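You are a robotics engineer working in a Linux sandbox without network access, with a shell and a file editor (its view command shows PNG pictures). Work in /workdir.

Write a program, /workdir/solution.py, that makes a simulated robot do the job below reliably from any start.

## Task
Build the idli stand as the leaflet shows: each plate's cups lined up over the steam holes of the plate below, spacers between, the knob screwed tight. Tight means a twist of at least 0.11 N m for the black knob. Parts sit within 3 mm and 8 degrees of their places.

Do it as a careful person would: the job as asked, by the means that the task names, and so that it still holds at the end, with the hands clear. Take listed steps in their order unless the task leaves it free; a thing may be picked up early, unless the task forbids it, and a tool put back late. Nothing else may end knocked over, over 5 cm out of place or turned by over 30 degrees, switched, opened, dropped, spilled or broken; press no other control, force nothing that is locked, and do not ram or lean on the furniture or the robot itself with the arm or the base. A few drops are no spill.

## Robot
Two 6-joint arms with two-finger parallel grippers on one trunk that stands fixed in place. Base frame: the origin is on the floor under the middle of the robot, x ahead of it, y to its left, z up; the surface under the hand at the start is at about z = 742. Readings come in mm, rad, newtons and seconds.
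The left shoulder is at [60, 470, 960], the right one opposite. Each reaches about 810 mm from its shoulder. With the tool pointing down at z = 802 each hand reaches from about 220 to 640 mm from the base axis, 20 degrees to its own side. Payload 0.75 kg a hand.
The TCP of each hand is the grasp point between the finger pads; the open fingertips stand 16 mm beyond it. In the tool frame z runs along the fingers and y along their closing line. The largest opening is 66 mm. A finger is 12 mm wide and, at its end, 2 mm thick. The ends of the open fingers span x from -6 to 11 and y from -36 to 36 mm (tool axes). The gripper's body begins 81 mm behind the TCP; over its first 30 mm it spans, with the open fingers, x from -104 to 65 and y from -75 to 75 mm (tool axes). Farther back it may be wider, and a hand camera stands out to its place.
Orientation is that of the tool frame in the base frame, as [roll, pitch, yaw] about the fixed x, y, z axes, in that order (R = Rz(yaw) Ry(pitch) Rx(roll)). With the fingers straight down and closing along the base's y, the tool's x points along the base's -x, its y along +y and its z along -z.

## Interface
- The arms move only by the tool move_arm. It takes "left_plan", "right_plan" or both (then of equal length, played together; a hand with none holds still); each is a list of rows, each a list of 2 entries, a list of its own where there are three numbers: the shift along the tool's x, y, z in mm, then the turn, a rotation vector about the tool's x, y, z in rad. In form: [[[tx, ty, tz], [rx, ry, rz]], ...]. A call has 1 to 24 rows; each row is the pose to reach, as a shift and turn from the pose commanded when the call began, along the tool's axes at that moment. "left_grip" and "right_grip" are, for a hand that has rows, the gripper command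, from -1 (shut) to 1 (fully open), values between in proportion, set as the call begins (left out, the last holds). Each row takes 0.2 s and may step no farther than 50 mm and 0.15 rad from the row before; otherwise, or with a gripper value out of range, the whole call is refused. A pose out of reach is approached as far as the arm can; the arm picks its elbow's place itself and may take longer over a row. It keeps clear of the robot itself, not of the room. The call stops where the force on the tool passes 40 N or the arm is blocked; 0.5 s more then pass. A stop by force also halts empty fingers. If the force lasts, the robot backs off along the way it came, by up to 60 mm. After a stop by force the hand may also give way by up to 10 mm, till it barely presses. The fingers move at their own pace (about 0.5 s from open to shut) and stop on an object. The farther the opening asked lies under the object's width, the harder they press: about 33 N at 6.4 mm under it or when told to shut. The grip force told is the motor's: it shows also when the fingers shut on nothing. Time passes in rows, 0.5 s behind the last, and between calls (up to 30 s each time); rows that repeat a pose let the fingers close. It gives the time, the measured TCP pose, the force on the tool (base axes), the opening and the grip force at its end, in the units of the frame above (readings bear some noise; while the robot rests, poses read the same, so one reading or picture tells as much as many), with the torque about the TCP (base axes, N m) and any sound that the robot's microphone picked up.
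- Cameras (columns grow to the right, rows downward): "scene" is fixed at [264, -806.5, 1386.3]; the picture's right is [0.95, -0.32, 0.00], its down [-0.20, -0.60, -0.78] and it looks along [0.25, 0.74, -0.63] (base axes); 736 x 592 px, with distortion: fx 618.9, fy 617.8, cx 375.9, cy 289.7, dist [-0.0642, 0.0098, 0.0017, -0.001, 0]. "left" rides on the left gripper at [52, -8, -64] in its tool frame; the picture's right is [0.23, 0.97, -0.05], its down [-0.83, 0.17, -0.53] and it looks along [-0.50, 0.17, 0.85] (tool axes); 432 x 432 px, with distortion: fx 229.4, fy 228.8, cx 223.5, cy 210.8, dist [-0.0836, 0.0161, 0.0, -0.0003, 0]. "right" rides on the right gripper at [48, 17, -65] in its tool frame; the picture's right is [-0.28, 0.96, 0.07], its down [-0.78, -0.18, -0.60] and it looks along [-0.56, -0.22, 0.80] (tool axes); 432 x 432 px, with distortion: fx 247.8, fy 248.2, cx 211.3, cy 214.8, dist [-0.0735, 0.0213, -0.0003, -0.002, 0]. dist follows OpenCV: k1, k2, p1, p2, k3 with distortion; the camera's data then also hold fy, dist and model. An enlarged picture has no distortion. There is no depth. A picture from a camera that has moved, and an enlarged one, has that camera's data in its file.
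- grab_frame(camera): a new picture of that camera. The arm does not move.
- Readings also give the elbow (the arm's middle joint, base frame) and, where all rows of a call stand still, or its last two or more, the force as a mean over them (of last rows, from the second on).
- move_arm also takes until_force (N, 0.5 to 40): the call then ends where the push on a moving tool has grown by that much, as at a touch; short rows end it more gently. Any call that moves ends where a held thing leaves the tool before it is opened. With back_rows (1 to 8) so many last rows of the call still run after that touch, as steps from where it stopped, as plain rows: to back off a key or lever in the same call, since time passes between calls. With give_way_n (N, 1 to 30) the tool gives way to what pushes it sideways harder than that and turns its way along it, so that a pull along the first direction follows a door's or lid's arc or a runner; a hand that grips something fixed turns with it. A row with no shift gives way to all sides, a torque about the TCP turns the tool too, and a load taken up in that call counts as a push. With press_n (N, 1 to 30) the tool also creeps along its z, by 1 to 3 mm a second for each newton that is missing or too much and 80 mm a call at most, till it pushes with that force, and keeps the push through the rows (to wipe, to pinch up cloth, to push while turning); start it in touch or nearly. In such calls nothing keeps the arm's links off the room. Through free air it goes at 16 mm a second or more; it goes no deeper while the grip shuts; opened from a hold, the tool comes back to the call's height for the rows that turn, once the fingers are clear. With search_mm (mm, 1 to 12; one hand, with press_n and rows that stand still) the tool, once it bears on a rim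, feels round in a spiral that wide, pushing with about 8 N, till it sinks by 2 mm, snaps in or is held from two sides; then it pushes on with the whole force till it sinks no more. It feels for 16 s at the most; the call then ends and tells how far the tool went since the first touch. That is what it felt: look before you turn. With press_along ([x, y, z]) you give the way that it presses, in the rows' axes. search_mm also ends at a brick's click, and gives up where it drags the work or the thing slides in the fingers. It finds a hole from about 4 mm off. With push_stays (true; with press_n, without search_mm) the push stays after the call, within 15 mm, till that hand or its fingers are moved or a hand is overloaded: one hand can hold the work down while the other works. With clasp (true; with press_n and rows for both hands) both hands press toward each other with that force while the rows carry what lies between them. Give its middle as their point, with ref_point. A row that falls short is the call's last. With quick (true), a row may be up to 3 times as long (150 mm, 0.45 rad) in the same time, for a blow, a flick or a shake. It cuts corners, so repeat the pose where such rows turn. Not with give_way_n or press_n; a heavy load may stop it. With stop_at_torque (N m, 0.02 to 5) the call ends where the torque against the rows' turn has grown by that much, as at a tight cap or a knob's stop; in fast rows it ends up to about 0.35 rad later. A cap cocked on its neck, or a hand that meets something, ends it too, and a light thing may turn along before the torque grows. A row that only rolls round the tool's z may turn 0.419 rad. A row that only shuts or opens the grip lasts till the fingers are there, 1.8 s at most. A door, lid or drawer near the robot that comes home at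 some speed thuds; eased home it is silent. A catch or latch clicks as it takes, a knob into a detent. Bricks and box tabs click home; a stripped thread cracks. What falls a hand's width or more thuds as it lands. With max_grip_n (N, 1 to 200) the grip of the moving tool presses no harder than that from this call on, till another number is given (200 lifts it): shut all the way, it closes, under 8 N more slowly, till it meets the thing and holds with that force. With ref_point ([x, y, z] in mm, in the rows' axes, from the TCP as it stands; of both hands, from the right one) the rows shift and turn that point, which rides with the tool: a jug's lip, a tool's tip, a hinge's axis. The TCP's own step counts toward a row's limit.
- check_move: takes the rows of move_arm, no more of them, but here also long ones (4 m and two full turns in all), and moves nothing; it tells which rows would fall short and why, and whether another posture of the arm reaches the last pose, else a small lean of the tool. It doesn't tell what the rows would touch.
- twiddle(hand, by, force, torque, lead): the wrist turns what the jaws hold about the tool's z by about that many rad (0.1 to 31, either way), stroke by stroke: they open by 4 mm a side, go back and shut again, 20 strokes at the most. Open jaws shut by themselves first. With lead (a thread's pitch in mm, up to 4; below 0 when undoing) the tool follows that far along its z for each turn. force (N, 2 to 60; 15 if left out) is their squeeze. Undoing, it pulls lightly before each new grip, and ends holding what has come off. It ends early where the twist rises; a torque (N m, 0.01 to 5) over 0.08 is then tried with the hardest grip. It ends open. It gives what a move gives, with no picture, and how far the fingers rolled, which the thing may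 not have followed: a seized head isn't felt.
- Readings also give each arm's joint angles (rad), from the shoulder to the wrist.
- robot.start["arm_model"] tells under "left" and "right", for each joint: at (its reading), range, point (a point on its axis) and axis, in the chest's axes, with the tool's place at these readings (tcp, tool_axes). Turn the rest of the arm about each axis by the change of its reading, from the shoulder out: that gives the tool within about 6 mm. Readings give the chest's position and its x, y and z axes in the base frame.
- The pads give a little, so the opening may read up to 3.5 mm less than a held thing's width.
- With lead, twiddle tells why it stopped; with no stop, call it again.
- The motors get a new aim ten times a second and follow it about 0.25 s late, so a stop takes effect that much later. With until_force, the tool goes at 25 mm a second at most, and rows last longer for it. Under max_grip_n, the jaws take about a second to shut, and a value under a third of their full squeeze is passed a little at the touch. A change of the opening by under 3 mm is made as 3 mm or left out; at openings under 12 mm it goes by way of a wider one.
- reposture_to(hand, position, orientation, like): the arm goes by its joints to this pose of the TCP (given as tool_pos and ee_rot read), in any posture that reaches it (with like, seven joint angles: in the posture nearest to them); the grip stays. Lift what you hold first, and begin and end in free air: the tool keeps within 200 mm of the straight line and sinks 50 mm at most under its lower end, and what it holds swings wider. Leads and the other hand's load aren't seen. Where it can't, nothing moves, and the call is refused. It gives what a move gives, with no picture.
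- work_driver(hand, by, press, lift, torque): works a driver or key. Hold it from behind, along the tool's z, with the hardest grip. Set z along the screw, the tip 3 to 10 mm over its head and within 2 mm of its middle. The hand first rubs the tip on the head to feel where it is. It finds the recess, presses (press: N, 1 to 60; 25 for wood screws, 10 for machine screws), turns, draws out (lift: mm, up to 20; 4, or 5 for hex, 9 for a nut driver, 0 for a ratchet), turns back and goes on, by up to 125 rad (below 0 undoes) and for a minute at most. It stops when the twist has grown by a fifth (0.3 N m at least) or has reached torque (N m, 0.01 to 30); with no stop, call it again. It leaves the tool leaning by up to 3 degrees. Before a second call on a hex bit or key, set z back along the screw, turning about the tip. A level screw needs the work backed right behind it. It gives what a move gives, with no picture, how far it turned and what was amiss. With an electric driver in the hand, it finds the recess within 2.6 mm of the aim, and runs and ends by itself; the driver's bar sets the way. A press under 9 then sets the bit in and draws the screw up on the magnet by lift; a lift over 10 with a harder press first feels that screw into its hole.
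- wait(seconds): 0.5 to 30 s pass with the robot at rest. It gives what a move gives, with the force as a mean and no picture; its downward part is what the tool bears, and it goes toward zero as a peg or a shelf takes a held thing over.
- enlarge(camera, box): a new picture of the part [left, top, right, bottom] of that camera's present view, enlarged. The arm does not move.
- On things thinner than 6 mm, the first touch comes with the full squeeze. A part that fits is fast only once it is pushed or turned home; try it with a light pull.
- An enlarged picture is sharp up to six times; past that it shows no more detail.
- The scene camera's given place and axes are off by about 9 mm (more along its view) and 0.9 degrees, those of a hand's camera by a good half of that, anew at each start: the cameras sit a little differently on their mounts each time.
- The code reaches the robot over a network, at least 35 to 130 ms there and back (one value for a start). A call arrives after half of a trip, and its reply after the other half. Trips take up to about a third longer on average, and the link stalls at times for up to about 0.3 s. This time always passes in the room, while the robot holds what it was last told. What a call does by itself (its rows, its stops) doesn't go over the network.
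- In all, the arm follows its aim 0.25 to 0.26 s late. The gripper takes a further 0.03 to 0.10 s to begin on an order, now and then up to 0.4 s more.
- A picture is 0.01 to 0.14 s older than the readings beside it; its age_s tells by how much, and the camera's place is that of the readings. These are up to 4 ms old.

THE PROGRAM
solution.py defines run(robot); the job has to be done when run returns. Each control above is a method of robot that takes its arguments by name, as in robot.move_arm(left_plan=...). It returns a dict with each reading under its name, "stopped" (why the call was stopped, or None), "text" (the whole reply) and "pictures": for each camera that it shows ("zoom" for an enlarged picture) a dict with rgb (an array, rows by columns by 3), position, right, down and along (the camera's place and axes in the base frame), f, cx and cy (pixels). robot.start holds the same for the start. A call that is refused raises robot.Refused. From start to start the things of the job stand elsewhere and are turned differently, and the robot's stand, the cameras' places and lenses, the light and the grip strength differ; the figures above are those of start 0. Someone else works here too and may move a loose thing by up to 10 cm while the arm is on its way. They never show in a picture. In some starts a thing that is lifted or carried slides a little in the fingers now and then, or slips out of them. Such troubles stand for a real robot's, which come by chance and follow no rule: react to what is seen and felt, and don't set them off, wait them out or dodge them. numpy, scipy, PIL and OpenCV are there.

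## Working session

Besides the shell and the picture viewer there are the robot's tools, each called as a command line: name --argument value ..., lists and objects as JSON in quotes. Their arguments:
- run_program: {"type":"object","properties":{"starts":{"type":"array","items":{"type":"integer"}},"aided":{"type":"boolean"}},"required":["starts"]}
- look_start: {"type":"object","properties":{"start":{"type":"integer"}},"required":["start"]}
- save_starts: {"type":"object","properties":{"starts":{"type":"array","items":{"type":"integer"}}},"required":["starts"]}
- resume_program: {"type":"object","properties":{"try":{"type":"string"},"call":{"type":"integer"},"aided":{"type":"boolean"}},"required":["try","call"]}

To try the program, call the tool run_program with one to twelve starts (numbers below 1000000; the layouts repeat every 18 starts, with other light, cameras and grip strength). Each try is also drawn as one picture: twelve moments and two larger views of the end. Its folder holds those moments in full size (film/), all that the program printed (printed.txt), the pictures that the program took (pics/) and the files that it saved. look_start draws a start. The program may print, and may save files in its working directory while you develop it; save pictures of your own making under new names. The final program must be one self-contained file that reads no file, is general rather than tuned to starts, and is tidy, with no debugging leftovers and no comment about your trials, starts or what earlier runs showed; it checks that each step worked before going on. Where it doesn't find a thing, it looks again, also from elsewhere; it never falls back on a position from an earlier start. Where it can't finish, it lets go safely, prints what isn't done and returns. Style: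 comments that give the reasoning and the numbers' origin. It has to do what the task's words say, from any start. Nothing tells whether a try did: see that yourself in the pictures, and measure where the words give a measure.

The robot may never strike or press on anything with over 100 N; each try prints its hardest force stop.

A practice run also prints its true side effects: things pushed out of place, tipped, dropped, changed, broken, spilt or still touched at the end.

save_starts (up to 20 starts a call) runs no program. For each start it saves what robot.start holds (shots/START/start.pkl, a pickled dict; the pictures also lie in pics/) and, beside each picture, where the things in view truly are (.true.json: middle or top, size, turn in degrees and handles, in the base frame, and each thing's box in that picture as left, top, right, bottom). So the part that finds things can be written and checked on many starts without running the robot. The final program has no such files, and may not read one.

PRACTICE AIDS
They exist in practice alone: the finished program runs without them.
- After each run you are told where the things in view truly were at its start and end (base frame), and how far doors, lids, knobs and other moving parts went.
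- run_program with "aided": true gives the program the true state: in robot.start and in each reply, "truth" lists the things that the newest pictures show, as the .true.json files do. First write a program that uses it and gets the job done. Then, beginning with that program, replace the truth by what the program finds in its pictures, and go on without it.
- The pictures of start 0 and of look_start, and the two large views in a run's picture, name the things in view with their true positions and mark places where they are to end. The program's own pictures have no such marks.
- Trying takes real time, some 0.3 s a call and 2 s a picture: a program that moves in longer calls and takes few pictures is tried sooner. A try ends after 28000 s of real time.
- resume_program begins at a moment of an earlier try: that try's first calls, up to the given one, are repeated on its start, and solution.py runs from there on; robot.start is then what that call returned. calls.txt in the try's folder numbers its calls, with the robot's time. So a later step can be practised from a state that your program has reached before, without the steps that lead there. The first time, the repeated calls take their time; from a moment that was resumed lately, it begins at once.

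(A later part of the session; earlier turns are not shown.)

```bash
cd /workdir; cat src/40_arm.py
```

```text
# -------------------------------------------------------------------- arms

FULL_OPENING = 66.0
PICTURE_SIDE = 432
# Shoulder and elbow, from their readings after slow moves: how far (rad) the
# commands stay above the joints while these sink, how far for each mm of the
# wrist's reach while they lift, and their stiffness in N mm per rad.
SINKING_LEAD, LIFTING_LEAD, STIFFNESS = np.array([0.009, 0.004]), np.array([6.8e-5, 2.6e-5]), 230e3


class Trouble(Exception):
    """A step did not work; the hands let go and the table is looked over anew."""


def tool_at(place, yaw, tilt, point=TIP):
    axes = pointing_down(yaw, tilt)
    return pose(axes, place - axes @ point)


def camera_pose(picture):
    axes = np.column_stack([picture["right"], picture["down"], picture["along"]])
    return pose(Rotation.from_matrix(axes).as_matrix(), picture["position"])


class Arm:
    """One arm and its camera, in true poses. The readings are off mainly by
    the joints' zero errors, which `Survey` measures and stores here."""

    def __init__(self, robot, hand):
        self.robot, self.hand = robot, hand
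        self.side = 1 if hand == "left" else -1
        self.chain = Chain(robot.start, hand)
        self.zero_errors, self.base = np.zeros(6), np.eye(4)
        self.lens = robot.start["pictures"][hand]
        self.read(robot.start)
        self.given_mount = inverse(self.reading) @ camera_pose(self.lens)
        self.mount = self.given_mount
        self.command = self.reading

    def read(self, reply):
        self.reading = pose(Rotation.from_euler("xyz", reply[self.hand + "_ee_rot"]).as_matrix(),
                            reply[self.hand + "_tool_pos"])
        self.opening = reply[self.hand + "_gripper_width"]
        return reply

    def true_pose(self, reading):
        return self.base @ self.chain.forward(self.chain.joints(reading) + self.zero_errors)

    def joints_for(self, tool):
        return self.chain.joints(inverse(self.base) @ tool, 0.25) - self.zero_errors

    def slack(self, tool):
        return self.chain.slack(self.joints_for(tool))

    @property
    def tool(self):
        return self.true_pose(self.reading)

    @property
    def camera(self):
        return self.tool @ self.mount

    def outward(self, point):
        return bearing(point[:2] - self.chain.shoulder[:2])

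    def rows(self, commands):
        steps = [inverse(self.command) @ command for command in commands]
        return [[step[:3, 3].tolist(), rotvec(step).tolist()] for step in steps]

    def send(self, commands, opening=None, **options):
        """Plays commanded poses, 24 rows to a call."""
        if opening is not None:
            options[self.hand + "_grip"] = float(np.clip(2 * opening / FULL_OPENING - 1, -1, 1))
        for first in range(0, len(commands), 24):
            batch = commands[first:first + 24]
            options[self.hand + "_plan"] = self.rows(batch)
            reply = self.read(self.robot.move_arm(**options))
            self.command = batch[-1]
            reason = reply["stopped"] or "out of reach" in reply["text"] and "out of reach"
            if reason:
                self.command = self.reading
                if "stop_at_torque" in options and "torque" in reason:
                    break
                raise Trouble(f"the {self.hand} arm did not finish a move ({reason})")
        return reply

    def reaches(self, tool):
        """Whether the controller lets the hand come down to a pose."""
        commands = [self.chain.forward(self.joints_for(shifted(tool, lift * UP))) for lift in (200, 0)]
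        reply = self.robot.check_move(**{self.hand + "_plan": self.rows(commands)})
        return "fall short" not in reply["text"]

    def reposture(self, tool):
        """Goes to a pose in free air, after which the command is known exactly."""
        self.command = self.chain.forward(self.joints_for(tool))
        mirror = np.array([-self.side, 1, 1, -self.side, 1, -self.side])
        self.read(self.robot.reposture_to(
            hand=self.hand, position=self.command[:3, 3].tolist(),
            orientation=Rotation.from_matrix(self.command[:3, :3]).as_euler("xyz").tolist(),
            like=np.insert(mirror * self.joints_for(tool), 2, 0).tolist()))

    def path(self, start, end, pace):
        """Rows along a straight line, `pace` mm each. The turn about the
        vertical goes the way that the joints allow and keeps a load level."""
        first, last = self.chain.joints(start), self.chain.joints(end)
        rough = (last - first) @ [1, 0, 0, 0, 0, -1]
        yaw = rough + wrap(bearing(end[:, 1]) - bearing(start[:, 1]) - rough)
        rest = rotvec(start[:3, :3].T @ rot_z(-yaw) @ end[:3, :3])
        shift = end[:3, 3] - start[:3, 3]
        rows = int(max(length(shift) / pace, (abs(yaw) + length(rest)) / 0.1)) + 1
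        return [pose(rot_z(t * yaw) @ start[:3, :3] @ rot(t * rest), start[:3, 3] + t * shift)
                for t in np.arange(1, rows + 1) / rows]

    def go(self, *goals, pace=25.0, opening=None):
        """Moves through true poses, open loop: the hand ends 2 to 25 mm low."""
        rows = [self.command]
        for goal in goals:
            rows += self.path(rows[-1], self.chain.forward(self.joints_for(goal)), pace)
        self.send(rows[1:] + rows[-1:], opening)

    def friction_band(self):
        """Shoulder and elbow stick while their commands lead them by an angle
        between these two; the arm's weight shifts the band with the reach."""
        reach = length((apply(self.reading, -self.chain.hand * UP) - self.chain.shoulder)[:2])
        return -reach * LIFTING_LEAD, -SINKING_LEAD

    def past_friction(self, goal, point=TIP):
        """The command that takes `point` of the tool to where a true pose close by
        has it. Reversing the shoulder or elbow is good to only 3 mm, so the hand
        leans by up to 0.012 rad where that lets both of them go on sinking."""
        now, pivot = self.chain.joints(self.reading), apply(goal, point)
        leaned = rot(rot_z(now[0]) @ [0, 0.012, 0]) @ goal[:3, :3]
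        shares = np.linspace(-1, 1, 21)[:, None]
        changes = (1 - shares) * self.joints_for(goal) - now \
            + shares * self.joints_for(pose(leaned, pivot - leaned @ point))
        change = changes[np.argmin(np.maximum(-changes[:, 1:3], 0).sum(axis=1) + 0.002 * np.abs(shares[:, 0]))]
        lead = self.chain.joints(self.command) - now
        for joint, lifting, sinking in zip((1, 2), *self.friction_band()):
            if change[joint] > 0.002:
                lead[joint] = max(lead[joint], sinking)
            elif change[joint] < -0.002:
                lead[joint] = min(lead[joint], lifting)
        return self.chain.forward(now + change + lead)

    def trim(self, goal, point):
        self.send(self.path(self.command, self.past_friction(goal, point), 15))

    def rise(self, height, pace=10.0):
        """Straight up. With the shoulder still stuck, the elbow alone would
        first drag the hand 7 mm sideways."""
        start = self.past_friction(shifted(self.tool, 3 * UP))
        self.send(self.path(self.command, start, 30)
                  + self.path(start, shifted(start, (height - 3) * UP), pace))

    def lower(self, goal, point=TIP, step=2.0):
        """Straight down in short steps, which keep `point` within 0.5 mm of its
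        line. If something bears the hand (with some 5 N) before it is there,
        takes the push off again and returns False."""
        for _ in range(80):
            gap = apply(goal, point) - apply(self.tool, point)
            if gap[2] > -0.8:
                return True
            if self.reading[2, 3] - self.command[2, 3] > 6:
                break
            self.trim(shifted(self.tool, np.r_[np.clip(0.5 * gap[:2], -1, 1), max(gap[2], -step)]), point)
        self.send(self.path(self.command, shifted(self.reading, 6 * UP), 15))
        return False

    def settle(self, goal, point=TIP, across=1.0, upright=3.0, angle=0.03):
        """Trims the command until `point` of the tool is where `goal` has it, to
        within `across` mm sideways and `upright` mm in height."""
        for _ in range(12):
            tool = self.tool
            gap = apply(goal, point) - apply(tool, point)
            turn = rotvec(goal[:3, :3] @ tool[:3, :3].T)
            if length(gap[:2]) < across and abs(gap[2]) < upright and length(turn) < angle:
                return
            turned = rot(0.7 * turn * (length(turn) > angle / 2)) @ tool[:3, :3]
            self.trim(pose(turned, apply(tool, point) + 0.7 * gap - turned @ point), point)

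    def grip(self, opening, **options):
        self.send([self.command] * 4, opening, **options)

    def roll(self, angle, pace, **options):
        """Turns the last joint alone; clockwise seen from above is positive."""
        turns = np.linspace(0, angle, int(abs(angle) / pace) + 2)[1:]
        return self.send([self.command @ pose(rot_z(turn), np.zeros(3)) for turn in turns], **options)

    def lead_by(self, leads):
        self.send([self.chain.forward(self.chain.joints(self.reading) + np.r_[0, leads, 0, 0, 0])])

    def bear_down(self, force):
        """Pushes down with about `force` N. Leading shoulder and elbow each by
        its own lever keeps the push vertical."""
        lever = length((self.reading[:3, 3] - self.chain.shoulder)[:2])
        upper = self.chain.upper * np.sin(self.chain.joints(self.reading)[1] + self.chain.crank)
        self.lead_by(force * np.array([lever, lever - upper]) / STIFFNESS - SINKING_LEAD)

    def balance(self):
        """At the edge of the friction band the hand would creep whenever it rolls."""
        self.lead_by(np.mean(self.friction_band(), axis=0))

    def twist(self):
        """The last joint's torque in N m, its own friction included."""
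        return -self.reading[:3, 2] @ self.robot.wait(seconds=1.0)[self.hand + "_moment"]

    def look(self, point=None, radius=0.0):
        """The whole picture, or the part within `radius` mm of a point."""
        box = np.array([0, 0, PICTURE_SIDE, PICTURE_SIDE])
        if point is not None:
            local = apply(inverse(self.camera), point)
            flat = local[:2] / max(local[2], 1.0)
            k1, k2 = self.lens.get("dist", (0, 0))[:2]
            spread = min(flat @ flat, 2.0)
            middle = self.lens["f"] * flat * (1 + k1 * spread + k2 * spread**2) \
                + [self.lens["cx"], self.lens["cy"]]
            # Enlarging is sharp up to six times, which is 36 px each way.
            half = np.clip(self.lens["f"] * radius * length(local) / max(local[2], 1.0)**2,
                           36, PICTURE_SIDE / 2)
            middle = np.clip(middle, half, PICTURE_SIDE - half)
            box = np.rint(np.r_[middle - half, middle + half]).astype(int)
        picture = self.robot.enlarge(camera=self.hand, box=box.tolist())["pictures"]["zoom"]
        return View(picture, self.camera)

    def hides(self, view, pixels):
        """Which pixels the fingers, taken as wedges with 3 mm to spare, cover."""
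        mask = np.zeros(view.light.shape, np.float32)
        wedge = np.array([[x, y, z] for xs, ys, z in (((-4, 12), (-3, 5), 19), ((-30, 28), (-3, 30), -45),
                                                      ((-80,), (-3, 30), -80))
                          for x in xs for y in ys]) + [0, self.opening / 2, 0]
        for side in (-1, 1):
            corners = view.pixels(apply(self.tool, wedge * [1, side, 1]))
            cv2.fillConvexPoly(mask, cv2.convexHull(corners.astype(np.int32)), 1.0)
        return view.sample(mask, pixels) > 0

    def viewpoint(self, target, height, yaw, tilts=np.arange(0, 0.75, 0.05)):
        """A tool pose at `height` that shows `target` clear of the fingers,
        with the first of `tilts` that the arm reaches."""
        for tilt in tilts:
            camera = pose(pointing_down(yaw, tilt), height * UP) @ self.mount
            sight = camera[:3, :3] @ [0, -0.25, 1]
            seen = camera[:3, 3] + sight * (target[2] - camera[2, 3]) / sight[2]
            tool = pose(pointing_down(yaw, tilt), height * UP + target - seen)
            if self.slack(tool) > 0.1:
                break
        return tool


class Survey:
    """Self-calibration. Plates seen from many postures, and the fingertips,
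    give each arm's joint zero errors and camera mount, the set's size and the
    table's height, all to some tenths of a millimetre."""

    # Doubt about an arm's six joint zeros, its camera's place and axes (the
    # robot's data sheet) and its base.
    ARM_DOUBT = np.r_[[0.05] * 6, [7.0] * 3, [0.02] * 3, [2.0] * 3, [0.01] * 2]

    def __init__(self, arms):
        self.arms = arms
        self.scale, self.table = 0.96, 742.0
        self.plates, self.sightings, self.tips = [], [], []
        self.good_sightings = Counter()

    def add_fingertips(self, arm):
        for side in (-1, 1):
            tip = TIP + [0, side * arm.opening / 2, 0]
            view = arm.look(apply(arm.tool, tip), 22)
            # Fitted in the camera's axes: it may move across the picture only.
            frame = pose(view.camera[:3, :3], apply(arm.tool, tip))
            frame, agreement = view.fit(fingertip_outline(side) @ arm.mount[:3, :3], frame,
                                        [10, 10, 0, 0, 0, 0.02], 15)
            if agreement > 0.6:
                self.tips.append((arm, tip, view.rays(view.pixels(frame[:3, 3]))))

    def add_plate(self, arm, view, plate, number):
        if number == len(self.plates):
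            self.plates.append([plate[0, 3], plate[1, 3], bearing(plate[:, 0])])
        seen = inverse(view.camera) @ plate
        seen[:3, 3] /= self.scale
        self.sightings.append((arm, arm.chain.joints(arm.reading), seen, number))

    def _adopt(self, x):
        for arm, part in zip(self.arms, x[:34].reshape(2, 17)):
            shoulder = pose(np.eye(3), arm.chain.shoulder)
            arm.zero_errors = part[:6]
            arm.base = nudged(shoulder, np.r_[part[12:], 0]) @ inverse(shoulder)
            arm.mount = nudged(arm.given_mount, part[6:12])
        self.scale, self.table = x[34:36]
        self.plates = list(x[36:].reshape(-1, 3))

    def _misfits(self):
        """In units of the scatter: 0.25 mm and 0.002 rad for a sighting."""
        rows = []
        for arm, q, seen, number in self.sightings:
            x, y, yaw = self.plates[number]
            plate = arm.base @ arm.chain.forward(q + arm.zero_errors) @ arm.mount \
                @ pose(seen[:3, :3], seen[:3, 3] * self.scale)
            place = plate[:3, 3] - [x, y, self.table + CUP_DEPTH * self.scale]
            rows += [place / 0.25,
                     np.r_[plate[:2, 2], wrap(bearing(plate[:, 0]) - yaw, 2 * np.pi / 3)] / 0.002]
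        for arm, tip, ray in self.tips:
            local = apply(inverse(arm.mount), tip)
            rows.append((local - ray * local[2]) / 0.2)
        return np.array(rows)

    def solve(self):
        """Stray sightings, as of a plate that has been moved, get little weight."""
        count = 3 * len(self.plates)
        doubt = np.r_[self.ARM_DOUBT, self.ARM_DOUBT, 0.05, 15.0, [100, 100, 1] * len(self.plates)]
        expected = np.r_[np.zeros(34), 0.96, 742.0, np.reshape(self.plates, count)]
        x, weight = expected, 1.0

        def misfit(x):
            self._adopt(x)
            return np.r_[(weight * self._misfits()).ravel(), (x - expected) / doubt]

        for limit in (20, 5, 3, 3):
            x = least_squares(misfit, x, x_scale=doubt, max_nfev=5, ftol=1e-3).x
            self._adopt(x)
            sizes = length(self._misfits())
            weight = 1 / np.sqrt(1 + (sizes[:, None] / limit)**2)
        self.good_sightings = Counter(sighting[0] for sighting, size in zip(self.sightings, sizes[::2])
                                      if size < 4)

    def sound(self):
        """Ten sightings give 60 numbers for an arm's 17 unknowns."""
        return all(self.good_sightings[arm] >= 10 for arm in self.arms)
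```

```bash
cd /workdir; cat src/50_table.py
```

```text
# ------------------------------------------------------------------- table

# The map of the table: cells of 2 mm over all that the arms can reach.
CELL, CORNER = 2.0, np.array([150.0, -700.0])
CELLS = CORNER + CELL * np.stack(np.mgrid[:300, :700], axis=-1)

# Clear of the robot's platform in front and of the leaflet behind.
WORKSPACE = (CELLS[..., 0] > 200) & (CELLS[..., 0] < 690) & (np.abs(CELLS[..., 1]) < 620)

# Where a hand looks the table over, as (x, y, yaw) for the left one. The views
# overlap, since the fingers hide half of each picture.
SCAN_POSES = ((270, 430, 0.0), (450, 430, 0.0), (470, 230, -0.3), (430, 50, -0.4),
              (270, 60, -0.1), (260, 250, 0.0))
SCAN_HEIGHT = 280.0
# Clears the rod by 35 mm even when the arm sags by 25.
TRAVEL_HEIGHT = 215.0


class Part:
    """A part counts as `fallen` unless it stands upright on the bare table."""

    def __init__(self, kind, frame, fallen=False):
        self.kind, self.frame, self.fallen = kind, frame, fallen

    @property
    def place(self):
        return self.frame[:3, 3]

    @property
    def middle(self):
        return apply(self.frame, MIDDLE[self.kind] * UP)


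class Table:
    """What lies where, and which of the table top is known to be there."""

    def __init__(self, arms):
        self.arms = arms
        self.survey, self.calibrated = Survey(arms), False
        self.parts, self.stand, self.top_plate, self.room = [], None, None, None
        # How far the stand may have been moved unseen, and where a search begins.
        self.stand_doubt, self.lost_at = 0.0, CELLS[WORKSPACE].mean(axis=0)
        # Cells seen green ever, seen green in this scan, and seen covered in this scan.
        self.top, self.bare, self.covered = np.zeros((3,) + WORKSPACE.shape, bool)

    @property
    def height(self):
        return self.survey.table

    @property
    def scale(self):
        return self.survey.scale

    def resting(self, kind, spot):
        """The origin of an upright part that stands at `spot`."""
        return np.r_[spot[:2], self.height + (kind == "plate") * CUP_DEPTH * self.scale]

    def travel(self, arm, goal, opening=None):
        """Takes an empty hand up, across and down."""
        start = arm.tool
        above = [shifted(tool, max(self.height + TRAVEL_HEIGHT - tool[2, 3], 0) * UP)
                 for tool in (start, goal)]
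        arm.go(*above[int(above[0][2, 3] < start[2, 3] + 30):], goal, pace=35, opening=opening)

    def park(self, arm):
        """Out of the other arm's way, with the table's middle in view."""
        goal = pose(pointing_down(-1.4 * arm.side, 0.55), [340, 400 * arm.side, self.height + SCAN_HEIGHT])
        if length(arm.tool[:3, 3] - goal[:3, 3]) > 40:
            self.travel(arm, goal, FULL_OPENING)

    def other(self, arm):
        return self.arms[arm is self.arms[0]]

    def nearest_arm(self, spot):
        return self.arms[int(spot[1] < 0)]

    def hover(self, arm, target, turn=0.0, height=TRAVEL_HEIGHT):
        """Brings `target` into view, from `turn` rad off the arm's direction."""
        self.park(self.other(arm))
        self.travel(arm, arm.viewpoint(target, self.height + height, arm.outward(target) + turn), FULL_OPENING)

    def tour(self):
        """Takes each arm in turn through the scan poses."""
        for arm in self.arms:
            self.park(self.other(arm))
            for x, y, yaw in SCAN_POSES:
                self.travel(arm, pose(pointing_down(yaw * arm.side),
                                      [x, y * arm.side, self.height + SCAN_HEIGHT]), FULL_OPENING)
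                yield arm
        self.park(self.arms[-1])

    def blobs(self, arm):
        """(middle, radius, seen whole) of round things in view. Steel and black
        plastic are at least 0.2 redder (in log red / green) than the green table."""
        view = arm.look()
        points = np.dstack([CELLS, np.full(CELLS.shape[:2], self.height + 10)])
        pixels = view.pixels(points)
        steep = unit(view.eye - points)[..., 2] > 0.5
        valid = view.shows(pixels) & steep & ~arm.hides(view, pixels)
        if not valid.any():
            return []
        red = view.sample(view.redness, pixels)
        red -= np.percentile(red[valid], 25)
        self.bare |= valid & (red < 0.06)
        self.covered |= valid & (red > 0.1)
        self.top |= self.bare
        # What is cut off by the picture's border or a finger has no true middle.
        depth = CELL * ndimage.distance_transform_edt(ndimage.binary_fill_holes(valid & (red > 0.1)))
        whole = CELL * ndimage.distance_transform_edt(np.pad(valid, 1))[1:-1, 1:-1]
        found = []
        while depth.max() > 4:
            index = np.unravel_index(depth.argmax(), depth.shape)
            radius = depth[index]
            if WORKSPACE[index]:
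                found.append((CELLS[index], radius, whole[index] > radius + (4 if radius < 40 else -1)))
            depth[length(CELLS - CELLS[index]) < 1.15 * radius + 6] = 0
        return found

    def sight_plate(self, arm, spot):
        near = self.resting("plate", spot)
        view = arm.look(near, PLATE_RADIUS + 12)
        plate = find_plate(view, near, self.scale, 40)
        if plate is not None:
            # Plates cannot overlap, so one within a radius is the same one.
            gaps = [length(known[:2] - plate[:2, 3]) for known in self.survey.plates]
            self.survey.add_plate(arm, view, plate, int(np.argmin(gaps + [PLATE_RADIUS])))

    def varied_viewpoint(self, arm, spot, chance):
        """A free pose of random yaw, tilt and distance that shows `spot`."""
        for _ in range(2000):
            height, turn, tilt = chance.uniform([200, -1.5, -0.5], [300, 1.5, 0.55])
            tool = arm.viewpoint(self.resting("plate", spot), self.height + height,
                                 arm.outward(spot) + turn, [tilt])
            if 270 < tool[0, 3] < 540 and -130 < tool[1, 3] * arm.side < 420 and arm.slack(tool) > 0.15:
                return tool
        return None

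    def calibrate(self):
        for arm in self.arms:
            arm.reposture(pose(pointing_down(0), [340, 440 * arm.side, self.height + SCAN_HEIGHT]))
        for arm in self.tour():
            if sum(tip[0] is arm for tip in self.survey.tips) < 4:
                self.survey.add_fingertips(arm)
            for spot, radius, whole in self.blobs(arm):
                if whole and 56 < radius < 90:
                    self.sight_plate(arm, spot)
        self.survey.solve()
        chance = np.random.default_rng(len(self.survey.sightings))
        for arm in self.arms:
            # The third and fourth plates are the other arm's: they tie the two together.
            order = np.argsort([length(plate[:2] - arm.chain.shoulder[:2]) for plate in self.survey.plates])
            for number, count in zip(order, (4, 4, 3, 2)):
                for _ in range(count):
                    spot = self.survey.plates[number][:2]
                    tool = self.varied_viewpoint(arm, spot, chance)
                    if tool is not None:
                        arm.go(tool, pace=35)
                        self.sight_plate(arm, spot)
            self.park(arm)
        self.survey.solve()
        self.calibrated = self.survey.sound()
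        if not self.calibrated:
            raise Trouble("too few plates were seen to calibrate the arms")

    def examine(self, arm, kind, spot, within):
        near = self.resting(kind, spot)
        middle, radius = (near + 60 * UP, 85) if kind == "foot" else (near + 8 * UP, RADIUS[kind] + 8)
        return find_upright(arm.look(middle, radius + within), kind, near, self.scale, within)

    def note(self, kind, frame):
        """Adds a part that has been seen. A plate's height and lean are measured to
        2 mm and 0.05 rad at the worst, a small part's to 3 mm and 0.2 rad."""
        if all(length(frame[:3, 3] - known.place) > 8 for known in self.parts):
            rest = pose(rot_z(bearing(frame[:, 0])), self.resting(kind, frame[:3, 3]))
            fallen = frame[2, 3] > rest[2, 3] + 3.5 or lean(frame) > (0.25 if kind in SMALL else 0.06) \
                or any(length(known.place - rest[:3, 3]) < 0.85 * RADIUS[known.kind] for known in self.parts)
            self.parts.append(Part(kind, frame if fallen else rest, fallen))

    def note_plate(self, arm, spot, within):
        # A plate may lie on the table or 110 mm up the rod: search from half way.
        behind = self.resting("plate", spot)
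        sight = behind - arm.camera[:3, 3]
        near = behind + 45 * sight / sight[2]
        view = arm.look(near, PLATE_RADIUS + within - 10)
        frame = find_plate(view, near, self.scale, within, 1.2,
                           [part.frame for part in self.parts if part.kind == "plate"])
        if frame is not None:
            self.note("plate", frame if self.on_rod(frame) else side_up(view, frame, self.scale))

    def note_parts(self, arm):
        """Tells the things in view apart by their size, and looks closer at each new one."""
        eye = arm.camera[:3, 3]
        for spot, radius, whole in self.blobs(arm):
            sight = unit(self.resting("plate", spot) - eye)
            if any(length(np.cross(sight, part.middle - eye)) < RADIUS[part.kind] + 4 for part in self.parts):
                continue
            for kind in ("foot", "knob", "spacer"):
                if whole and 0.6 < radius / RADIUS[kind] < (1.1 if kind == "foot" else 1.4):
                    frame = self.examine(arm, kind, spot, 8 + RADIUS[kind] / 4)
                    if frame is not None:
                        self.note(kind, frame)
                        break
            else:
                if radius > 40:
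                    self.note_plate(arm, spot, 45)

    def tier(self, plate):
        """Which plate on the rod one at this height is, counted from 1."""
        return ((plate[2, 3] - self.height) / self.scale - COLLAR_TOP - HUB_BELOW) / TIER + 1

    def on_rod(self, plate):
        """A plate on the rod is level, but tips by 0.15 rad when another leans on it."""
        unmoved = self.stand is not None and length(plate[:2, 3] - self.stand.place[:2]) < 10
        tier = self.tier(plate)
        return tier > 0.8 and abs(wrap(tier, 1)) < 0.15 and lean(plate) < (0.2 if unmoved else 0.08)

    def stand_seen(self):
        """What shows of the stand, its highest plate or its foot, and how many plates it holds."""
        shown = [(part, 0) for part in self.parts if part.kind == "foot"] \
            + [(part, round(self.tier(part.frame))) for part in self.parts
               if part.kind == "plate" and self.on_rod(part.frame)]
        return max(shown, key=lambda each: each[1], default=(None, 0))

    def loose_parts(self):
        stand, _ = self.stand_seen()
        return [part for part in self.parts if stand is None or length((part.place - stand.place)[:2]) > 8]

    def missing(self, count):
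        """The kinds still to be looked for. A fallen part may hide others, so
        with one in sight it is dealt with first."""
        (stand, plates), loose = self.stand_seen(), self.loose_parts()
        if any(part.fallen for part in loose):
            return set()
        wanted = Counter(ORDER[max(count, 2 * plates - 1):]) - Counter(part.kind for part in loose)
        return set(wanted) | ({"plate"} if stand is None else set())

    def unexplained(self, visited, covered):
        """The middle of a patch that never showed bare table and holds no known
        part; with `covered`, of one that is seen not to be bare, amid table."""
        reach = np.min([length(CELLS - arm.chain.shoulder[:2]) for arm in self.arms], axis=0)
        patches = WORKSPACE & (reach < 740) & ~self.bare
        for spot, radius in visited + [(part.place[:2], RADIUS[part.kind] + 4) for part in self.parts]:
            patches &= length(CELLS - spot) > radius
        if covered:
            patches &= self.covered & ndimage.binary_fill_holes(self.bare | ~self.covered)
        depth = CELL * ndimage.distance_transform_edt(patches)
        promise = np.where(depth > 4, depth - length(CELLS - self.lost_at) / 5, -np.inf)
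        return CELLS[np.unravel_index(promise.argmax(), depth.shape)] if depth.max() > 4 else None

    def hiding_places(self, count):
        """Groups of places where a missing thing may be, the likeliest first."""
        visited = []
        for covered in (True, False):
            for _ in range(8):
                spot = self.unexplained(visited, covered)
                if spot is None:
                    break
                visited.append((spot, 30 if covered else 60))
                yield [self.resting("plate", spot)]
            if covered and self.missing(count) & set(SMALL):
                # On steel a small part makes no patch. Six windows cover a plate.
                for part in sorted(self.parts, key=lambda part: length(part.place[:2] - self.lost_at)):
                    if part.kind not in SMALL:
                        yield apply(part.frame, ring(0.6 * RADIUS[part.kind], 7 + 8 * (part.kind == "foot"), 6)[:, 0])

    def search(self, places, count):
        """Looks at a group of places from three sides."""
        middle, known, views = np.mean(places, axis=0), len(self.parts), []
        arm, kinds = self.nearest_arm(middle), self.missing(count)
        for turn in (0.0, 0.8, -0.8):
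            self.hover(arm, middle, turn)
            self.note_parts(arm)
            if "plate" in kinds:
                self.note_plate(arm, middle, 75)
            if len(self.parts) > known:
                return
            views.append([arm.look(place, 50) for place in places])
        window, finds = np.mgrid[-34:35, -34:35, -10:11:2].reshape(3, -1).T, []
        for (place, sides), kind in itertools.product(zip(places, zip(*views)), kinds & set(SMALL)):
            candidates = place + window[length(window[:, :2]) <= 34]
            # A plate's hub looks much like a spacer.
            for part in self.parts:
                candidates = candidates[length((candidates - part.place)[:, :2]) > 14]
            frame, agreement = find_fallen(sides, kind, candidates, self.scale)
            # Highlights in a cup agree with a spacer's outline by up to 0.43, with the knob's by 0.28.
            if agreement > (0.48 if kind == "spacer" else 0.35):
                finds.append((agreement, kind, frame))
        if finds:
            self.note(*max(finds, key=lambda find: find[0])[1:])

    def scan(self, count):
        """Finds the stand and the loose parts, `count` parts being on the rod."""
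        self.parts = []
        self.bare[:] = self.covered[:] = False
        for arm in self.tour():
            self.note_parts(arm)
        for places in self.hiding_places(count):
            if not self.missing(count):
                break
            self.search(places, count)
        (stand, plates), self.parts = self.stand_seen(), self.loose_parts()
        if stand is not None:
            self.stand = Part("foot", pose(np.eye(3), self.resting("foot", stand.place)))
            self.top_plate = stand.frame if plates else None
        elif self.stand is None or not any(part.fallen and length(part.place - self.stand.place) < 180
                                           for part in self.parts):
            # Only a part that has fallen on the stand accounts for its not showing.
            raise Trouble("the stand is not to be seen")
        self.stand_doubt = 0.0
        self.room = CELL * ndimage.distance_transform_edt(
            np.pad(ndimage.binary_fill_holes(self.top), 1))[1:-1, 1:-1]

    def room_at(self, spots):
        """How far from `spots` the table top goes on in every direction."""
        index = np.rint((np.asarray(spots)[..., :2] - CORNER) / CELL).astype(int)
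        return self.room[tuple(np.moveaxis(np.clip(index, 0, np.array(self.room.shape) - 1), -1, 0))]

    def obstacles(self, but=()):
        """Upright cylinders round all that stands here: rows of x, y, radius, top."""
        rows = []
        for part in self.parts:
            if part not in but:
                hull = apply(part.frame, HULL[part.kind])
                rows.append([*part.middle[:2], length((hull - part.middle)[:, :2]).max(), hull[:, 2].max()])
        if self.stand not in but:
            sizes = [(FOOT_RADIUS, self.height + 12), (10, self.height + ROD_TOP * self.scale)]
            if self.top_plate is not None:
                sizes.append((PLATE_RADIUS, self.top_plate[2, 3] + 5))
            rows += [[*self.stand.place[:2], radius + self.stand_doubt, top] for radius, top in sizes]
        return np.reshape(rows, (-1, 4))
```

```bash
cd /workdir; cat src/60_plan.py src/70_hand.py
```

```text
# ---------------------------------------------------------------- planning

# Height of the fingertips over a part's origin: plates go by the hub, the stand
# by its rod, and the knob deep enough for its whole head to lie on the pads.
GRIP_HEIGHT = {"plate": 1.5, "spacer": 5.0, "knob": 9.5, "foot": 88.0}
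# Opening on the way down: 5 mm or more to spare on each side.
APPROACH_OPENING = {"plate": 34.0, "spacer": 28.0, "knob": 44.0, "foot": 34.0}
# Costs count 1 for something that had better be avoided.
IMPOSSIBLE = 5.0
ANY_YAW = np.radians(np.arange(0, 360, 15))
# Let go at this lean, a part rocks back upright: it would topple from 0.84 and 0.56 rad.
SAFE_LEAN = {"spacer": 0.35, "knob": 0.2}


def hand_shape(arm, opening):
    """Points on the hand's outside, from the data sheet and pictures of it."""
    fingers = [[x, side * (opening / 2 + y), z] for side in (-1, 1)
               for xs, ys, z in (((-2, 4, 10), (2,), 16), ((-7, 4, 14), (8,), 0), ((-18, 0, 20), (2, 16), -25),
                                 ((-30, -15, 0, 15, 30), (2, 15, 28), -55)) for x in xs for y in ys]
    rail = [[x, y, -80] for x in np.linspace(-30, 25, 5) for y in np.linspace(-77, 77, 11)]
    bracket = [[x, y, z] for x, z in ((-50, -110), (-70, -105), (-87, -100), (-104, -98), (-118, -125))
               for y in (-25, -8, 8, 25)]
    wrist = [[x, y, z] for x in (-38, 30) for y in (-30, 30) for z in (-130, -170, -210)]
    camera = arm.mount[:3, 3] + [[x, y, 0] for x in (-8, 4, 16) for y in (-14, 0, 14)]
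    return np.vstack([fingers, rail, bracket, wrist, camera])


class Planner:
    """Chooses arms, grips and places. With the fingers straight down an arm
    reaches 560 mm from its shoulder, and each 0.1 rad of tilt adds 22 mm."""

    def __init__(self, table):
        self.table = table
        self.failed_grips = []

    def hardship(self, arm, tool, shape, obstacles, lift):
        """Cost of a tool pose, and of the way `lift` mm up from it."""
        slack = min(arm.slack(tool), arm.slack(shifted(tool, lift * UP)))
        points = apply(tool, shape)
        heights = points[:, 2] - self.table.height
        if slack < 0 or heights.min() < -2:
            return np.inf
        gaps = np.maximum(length(points[:, None, :2] - obstacles[:, :2]) - obstacles[:, 2],
                          points[:, None, 2] - obstacles[:, 3])
        gap = min(gaps.min(initial=99), heights[shape[:, 2] < -40].min())
        # The leaflet stands behind the parts and leans back by 0.45 mm per mm.
        ground = points[:, :2] - np.outer(0.4 * heights, [1, 0])
        unknown = (ground[:, 0] > 590) & (self.table.room_at(ground) < 10) | (np.abs(points[:, 1]) > 570)
        turn = wrap(bearing(tool[:, 1]) - np.pi / 2 - arm.outward(tool[:3, 3]))
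        failures = sum(length(failed[:3, 3] - tool[:3, 3]) < 30 and length(rotvec(inverse(failed) @ tool)) < 0.3
                       for failed in self.failed_grips)
        return (4 * max(0.2 - slack, 0) + (max(10 - gap, 0) / 5)**2 + 0.5 * unknown.sum() + failures
                + 0.1 * turn**2 + 0.5 * (np.pi - lean(tool))**2)

    def allowed(self, arm, tool):
        """Near the robot's platform the controller may hold the hand back."""
        if min(tool[0, 3], apply(tool, -120 * UP)[0] + 30) > 310:
            return True
        self.table.park(self.table.other(arm))
        return arm.reaches(shifted(tool, [-6, 0, -5]))

    def grips(self, arm, part, tilts=np.arange(-0.3, 0.75, 0.1), point=TIP):
        """Tool poses that take a part across its axis, with `point` of the tool on it."""
        axis, height = part.frame[:3, 2], GRIP_HEIGHT[part.kind]
        yaws = arm.outward(part.place) + np.radians(np.arange(-120, 121, 10))
        if part.kind == "knob":
            yaws = bearing(part.frame[:, 0]) + np.arange(8) * LOBE
        if part.kind == "foot" and self.table.top_plate is not None:
            height = np.clip(self.table.top_plate[2, 3] - self.table.height + 30, height,
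                             (ROD_TOP - 14) * self.table.scale)
        if part.fallen:
            tilts = np.arange(-0.7, 0.75, 0.1)
        if part.fallen and part.kind in SMALL:
            if length(axis[:2]) > 0.25:
                yaws = bearing(axis) + np.array([0, np.pi])
            # The tips go 0.4 of the radius past the middle, clear of what the part lies on.
            return [tool_at(part.middle, yaw, tilt, point - 0.4 * RADIUS[part.kind] * UP)
                    for tilt in tilts for yaw in yaws]
        slant = pose(slanted(axis) @ rot_z(-bearing(axis)), part.place)
        # A tilted fingertip dips one corner, 4.7 mm from its middle.
        return [slant @ tool_at((height + 4.7 * abs(np.sin(tilt))) * UP, yaw, tilt, point)
                for tilt in tilts for yaw in yaws]

    def grip_on_rod(self, part, **choices):
        """The best (arm, tool pose) for a part that is on the rod."""
        obstacles = self.table.obstacles([self.table.stand])
        ways = [(self.hardship(arm, tool, hand_shape(arm, 44), obstacles, 30), arm, tool)
                for arm in self.table.arms for tool in self.grips(arm, part, **choices)]
        cost, arm, tool = min(ways, key=lambda way: way[0])
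        if cost > IMPOSSIBLE:
            raise Trouble(f"no arm gets at the {part.kind} on the rod")
        return arm, tool

    def holds(self, part):
        """The ways to take a part, as (cost, arm, tool pose), the best first."""
        obstacles = self.table.obstacles([part])
        # The fingertips have to come close to whatever the part lies on.
        under = (length(obstacles[:, :2] - part.middle[:2]) < obstacles[:, 2] - 5) \
            & (obstacles[:, 3] < part.middle[2] + 15)
        obstacles[under, 3] = np.minimum(obstacles[under, 3], part.middle[2] - 16)
        ways = []
        for arm in self.table.arms:
            shape = hand_shape(arm, APPROACH_OPENING[part.kind])
            # The hand comes straight down, so the fingers had better be level.
            ways += [(self.hardship(arm, tool, shape, obstacles, 90) + 4 * tool[2, 1]**2, arm, tool)
                     for tool in self.grips(arm, part)]
        return sorted((way for way in ways if way[0] < IMPOSSIBLE), key=lambda way: way[0])

    def transfer(self, part, holds, targets, onto_stand=False):
        """The best of `holds` for taking a part to one of the poses `targets`, as
        (arm, tool pose at the part, the part's new pose), or None. On the table a
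        part's turn about its own axis is free, and the fingers stay level."""
        table, best, least = self.table, None, IMPOSSIBLE
        obstacles = table.obstacles([part, table.stand] if onto_stand else [part])
        for cost, arm, tool in holds:
            if cost > least:
                break
            frame, across, axis = part.frame, tool[:3, 1], part.frame[:3, 2]
            if not onto_stand:
                ahead = unit(np.cross(across, axis))
                frame = pose(np.column_stack([ahead, np.cross(axis, ahead), axis]), part.place)
            goals = [target @ inverse(frame) @ tool for target in targets]
            shape = hand_shape(arm, APPROACH_OPENING[part.kind])
            total, goal = min(((cost + self.hardship(arm, goal, shape, obstacles, 35), goal) for goal in goals),
                              key=lambda way: way[0])
            if total < least and self.allowed(arm, tool) and self.allowed(arm, goal):
                best, least = (arm, tool, goal @ inverse(tool) @ part.frame), total
        return best

    def to_table(self, part, holds, spots):
        """Like `transfer`, to the first of `spots` that can be reached. The hand
        tilts by only 0.75 rad each way, so a toppled part is let go at a lean. One
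        that cannot be stood up from where it lies is laid down in a better place."""
        stages = [[0.0]]
        if part.kind in SMALL and lean(part.frame) > 0.9:
            standing, lying = np.clip(lean(part.frame) - [0.9, 2.4], 0, SAFE_LEAN[part.kind]) + [0, np.pi / 2]
            ends = (0, np.pi) if part.kind == "spacer" else (0,)
            stages = [[end + sign * standing for end in ends for sign in (-1, 1)], [-lying, lying]]
        for leans, spot in itertools.product(stages, spots):
            targets = []
            for tilt in leans:
                place = np.r_[spot, self.table.height - self.table.scale * (HULL[part.kind] @ rot_y(tilt)[2]).min()]
                targets += [pose(rot_z(yaw) @ rot_y(tilt), place) for yaw in ANY_YAW]
            plan = self.transfer(part, holds, targets)
            if plan is not None:
                return plan
        return None

    def grip_on_rim(self, arm, part, frame, side):
        """The best (cost, tool pose) that has the finger on one `side` of the wide
        open hand under the rim of an overturned plate at `frame`. That rim is 6 mm
        off the table; at a tilt of 1.05 rad the gripper's body clears it by 12."""
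        table, up = self.table, -frame[:3, 2]
        shape, obstacles = hand_shape(arm, FULL_OPENING), table.obstacles([part])
        axes = pointing_down(0, 1.05) @ rot_z(-side * np.pi / 2)
        tool = pose(axes, [8 - PLATE_RADIUS * table.scale, 0, 1.5 - HUB_HEIGHT * table.scale]
                    - axes @ (TIP + [0, side * FULL_OPENING / 2, 0]))
        tools = [pose(slanted(up) @ rot_z(yaw), frame[:3, 3]) @ tool for yaw in ANY_YAW]
        return min(((self.hardship(arm, tool, shape, obstacles, 150), tool) for tool in tools),
                   key=lambda way: way[0])

    def turning_over(self, part, spots):
        """(arm, tool pose at an overturned plate, tool pose that lays it right side up)."""
        table = self.table
        for spot in spots:
            flat, ways = pose(rot_y(np.pi), np.r_[spot, table.height + HUB_HEIGHT + 4]), []
            for arm, side in itertools.product(table.arms, (-1, 1)):
                costs, tools = zip(self.grip_on_rim(arm, part, part.frame, side),
                                   self.grip_on_rim(arm, part, flat, -side))
                ways.append((sum(costs), arm, *tools))
            cost, *way = min(ways, key=lambda way: way[0])
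            if cost < IMPOSSIBLE:
                return way
        return None

    def tilt_needed(self, spots, spare=0.0):
        """For each arm, about the tilt with which it reaches `spots`."""
        return np.array([np.maximum(length(spots[..., :2] - arm.chain.shoulder[:2]) + spare - 560, 0) / 220
                         for arm in self.table.arms])

    @staticmethod
    def in_the_way(part, sites):
        """Too near the finished stack for the hand to get at the part."""
        least = {"plate": 158.0, "spacer": 112.0, "knob": 150.0}[part.kind]
        return length(sites[..., :2] - part.place[:2]) < least

    def site(self, shun=None):
        """Where to build, 150 mm or more from the place `shun`. Screwing takes an
        upright hand, which mostly cannot reach the foot where it stands; parts in
        the way or out of reach cost a move more."""
        table = self.table
        sites = CELLS[::5, ::5].reshape(-1, 2)
        sites = np.vstack([table.stand.place[:2],
                           sites[(table.room_at(sites) > 70) & (sites[:, 0] > 280) & (sites[:, 0] < 500)]])
        at_site = self.tilt_needed(sites, np.r_[10, np.full(len(sites) - 1, 25)])
        costs = np.where(at_site.min(axis=0) > 0, np.inf, 0.0)
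        costs[1:] += (1.0 if table.top_plate is None else 4.0) + length(sites[1:] - sites[0]) / 1000
        for part in table.parts:
            tilt = np.maximum(at_site, self.tilt_needed(part.place)[:, None]).min(axis=0)
            direct = (tilt <= 0.6) & ~self.in_the_way(part, sites)
            costs += np.where(direct, tilt**2, 1.0)
        if shun is not None:
            costs += np.maximum(150 - length(sites - shun[:2]), 0)
        return sites[costs.argmin()]

    def free_spots(self, part, site):
        """Places for a part from which an upright hand can take it to `site`,
        the best first and some way apart."""
        table = self.table
        spots = CELLS[::5, ::5].reshape(-1, 2)
        obstacles = table.obstacles([part])
        gaps = (length(spots[:, None] - obstacles[:, :2]) - obstacles[:, 2]).min(axis=1) - RADIUS[part.kind]
        # Standing a part up may take fingers that point back towards the shoulder.
        tilts = self.tilt_needed(spots, 180 if lean(part.frame) > 0.9 else 15)
        onward = np.maximum(tilts, self.tilt_needed(site, 25)[:, None]).min(axis=0)
        hither = np.maximum(tilts, self.tilt_needed(part.place)[:, None]).min(axis=0)
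        nearest = np.min([length(spots - arm.chain.shoulder[:2]) for arm in table.arms], axis=0)
        costs = onward + hither**2 + np.maximum(45 - gaps, 0) / 100 \
            + length(spots - part.place[:2]) / 1000
        costs[(gaps < 18) | (length(spots - site) < 175 + table.stand_doubt) | (nearest < 230) | (spots[:, 0] < 250)
              | (np.abs(spots[:, 1]) > 460) | (table.room_at(spots) < RADIUS[part.kind] + 15)] = np.inf
        chosen = []
        while len(chosen) < 5 and np.isfinite(costs.min()):
            chosen.append(spots[costs.argmin()])
            costs[length(spots - chosen[-1]) < 50] = np.inf
        return chosen


# ---------------------------------------------------------------- handling

def track(arm, kind, frame, scale, held):
    """A part's pose from close by, or None. One on the table may have been
    pushed by some mm; one that is `held` may have slid between the pads."""
    view = arm.look(apply(frame, 8 * UP), RADIUS[kind] + 14)
    outline = outline_of(kind, frame, view, scale)
    pixels = view.pixels(apply(frame, outline[:, 0]))
    # Between the fingers steel shows well against them; the black knob's far side does not.
    far_side = outline[:, 0, :2] @ apply(inverse(frame), view.eye)[:2] < 0
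    lost = arm.hides(view, pixels) & (far_side if kind == "knob" else length(outline[:, 0, :2]) > 20)
    outline = outline[view.shows(pixels) & ~lost]
    if len(outline) < 40:
        return None
    if held:
        spread, axes = [3, 3, 2, 0.05, 0.1, 0.1], arm.tool[:3, :3]
        found, agreement = view.fit(outline, frame, spread, 3, axes)
        if agreement < 0.7:
            fits = [view.fit(outline, guess, spread, 1.5, axes)
                    for guess in likely_slides(view, outline[::2], frame, axes, kind == "plate")]
            found, agreement = max(fits + [(found, agreement)], key=lambda fit: fit[1])
    else:
        spread = [9, 9, 2, 0.02, 0.02, 0.1] if kind == "plate" else [9, 9, 0, 0, 0, 0.1]
        found, agreement = view.fit(outline, frame, spread, 6)
    return found if agreement > 0.45 else None


def likely_slides(view, outline, frame, tool_axes, may_spin):
    """The most promising poses among all those that keep a part between the pads."""
    angles, steps = np.arange(-0.3, 0.31, 0.05), np.arange(-7.5, 7.6, 1.25)
    shifts = np.array(list(itertools.product(steps, [0], steps))) @ tool_axes.T
    coarse, guesses = view.blurred(0.7 * view.per_mm(frame[:3, 3])), []
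    for pitch, yaw in itertools.product(angles, angles if may_spin else [0.0]):
        turned = pose(rot(pitch * tool_axes[:, 1]) @ frame[:3, :3] @ rot_z(yaw), frame[:3, 3])
        promise = coarse.agreement(apply(turned, outline) + shifts[:, None, None])
        guesses.append((shifted(turned, shifts[promise.argmax()]), promise.max()))
    return [guess for guess, _ in sorted(guesses, key=lambda guess: -guess[1])[:4]]


class Load:
    """A part in a hand. `held` is its pose in the tool's frame."""

    def __init__(self, table, arm, part):
        self.table, self.arm, self.part = table, arm, part
        self.held = inverse(arm.tool) @ part.frame

    @property
    def frame(self):
        return self.arm.tool @ self.held

    def tool_for(self, frame):
        return frame @ inverse(self.held)

    def measure(self):
        """Looks how the part sits, for it may slide at any time; False if it is not made out."""
        frame = track(self.arm, self.part.kind, self.frame, self.table.scale, held=True)
        if frame is not None:
            self.held = inverse(self.arm.tool) @ frame
        return frame is not None

    def check(self):
        kind = self.part.kind
        if self.arm.opening < 3:
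            raise Trouble(f"the {kind} is not in the hand")
        # Of a toppled part the fingers may hide too much.
        if kind != "foot" and not self.measure() and not (kind in SMALL and self.part.fallen):
            raise Trouble(f"the {kind} does not sit in the hand as it should")

    def carry(self, target):
        """To 20 to 45 mm above `target`. The load stays as low as what lies on
        its way allows, so that it has not far to fall should it slip."""
        arm, obstacles = self.arm, self.table.obstacles([self.part])
        tools = [arm.tool] + arm.path(arm.tool, self.tool_for(target), 12.0)
        shape = np.vstack([hand_shape(arm, arm.opening), apply(self.held, HULL[self.part.kind])])
        levels = []
        for tool in tools:
            points = apply(tool, shape)
            near = length(points[:, None, :2] - obstacles[:, :2]) < obstacles[:, 2] + 25
            floors = np.where(near, obstacles[:, 3], 0).max(axis=1, initial=self.table.height)
            levels.append(tool[2, 3] + (floors - points[:, 2]).max())
        # One climb and one descent, with 25 mm for the sag and 17 to spare.
        levels = np.minimum(np.maximum.accumulate(levels), np.maximum.accumulate(levels[::-1])[::-1])
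        levels = ndimage.maximum_filter1d(levels, 5) + 42
        arm.go(*[shifted(tool, (level - tool[2, 3]) * UP) for tool, level in zip(tools, levels)], pace=18)

    def set_down(self, target):
        """Lowers the part until the table bears it, and lets go."""
        arm, goal = self.arm, self.tool_for(target)
        arm.settle(shifted(goal, 14 * UP), across=2, upright=4)
        arm.lower(shifted(goal, -UP), step=3)
        self.part.frame = pose(rot_z(bearing(self.frame[:, 0])), self.table.resting(self.part.kind, self.frame[:3, 3]))
        arm.grip(APPROACH_OPENING[self.part.kind])
        arm.rise(70)
```

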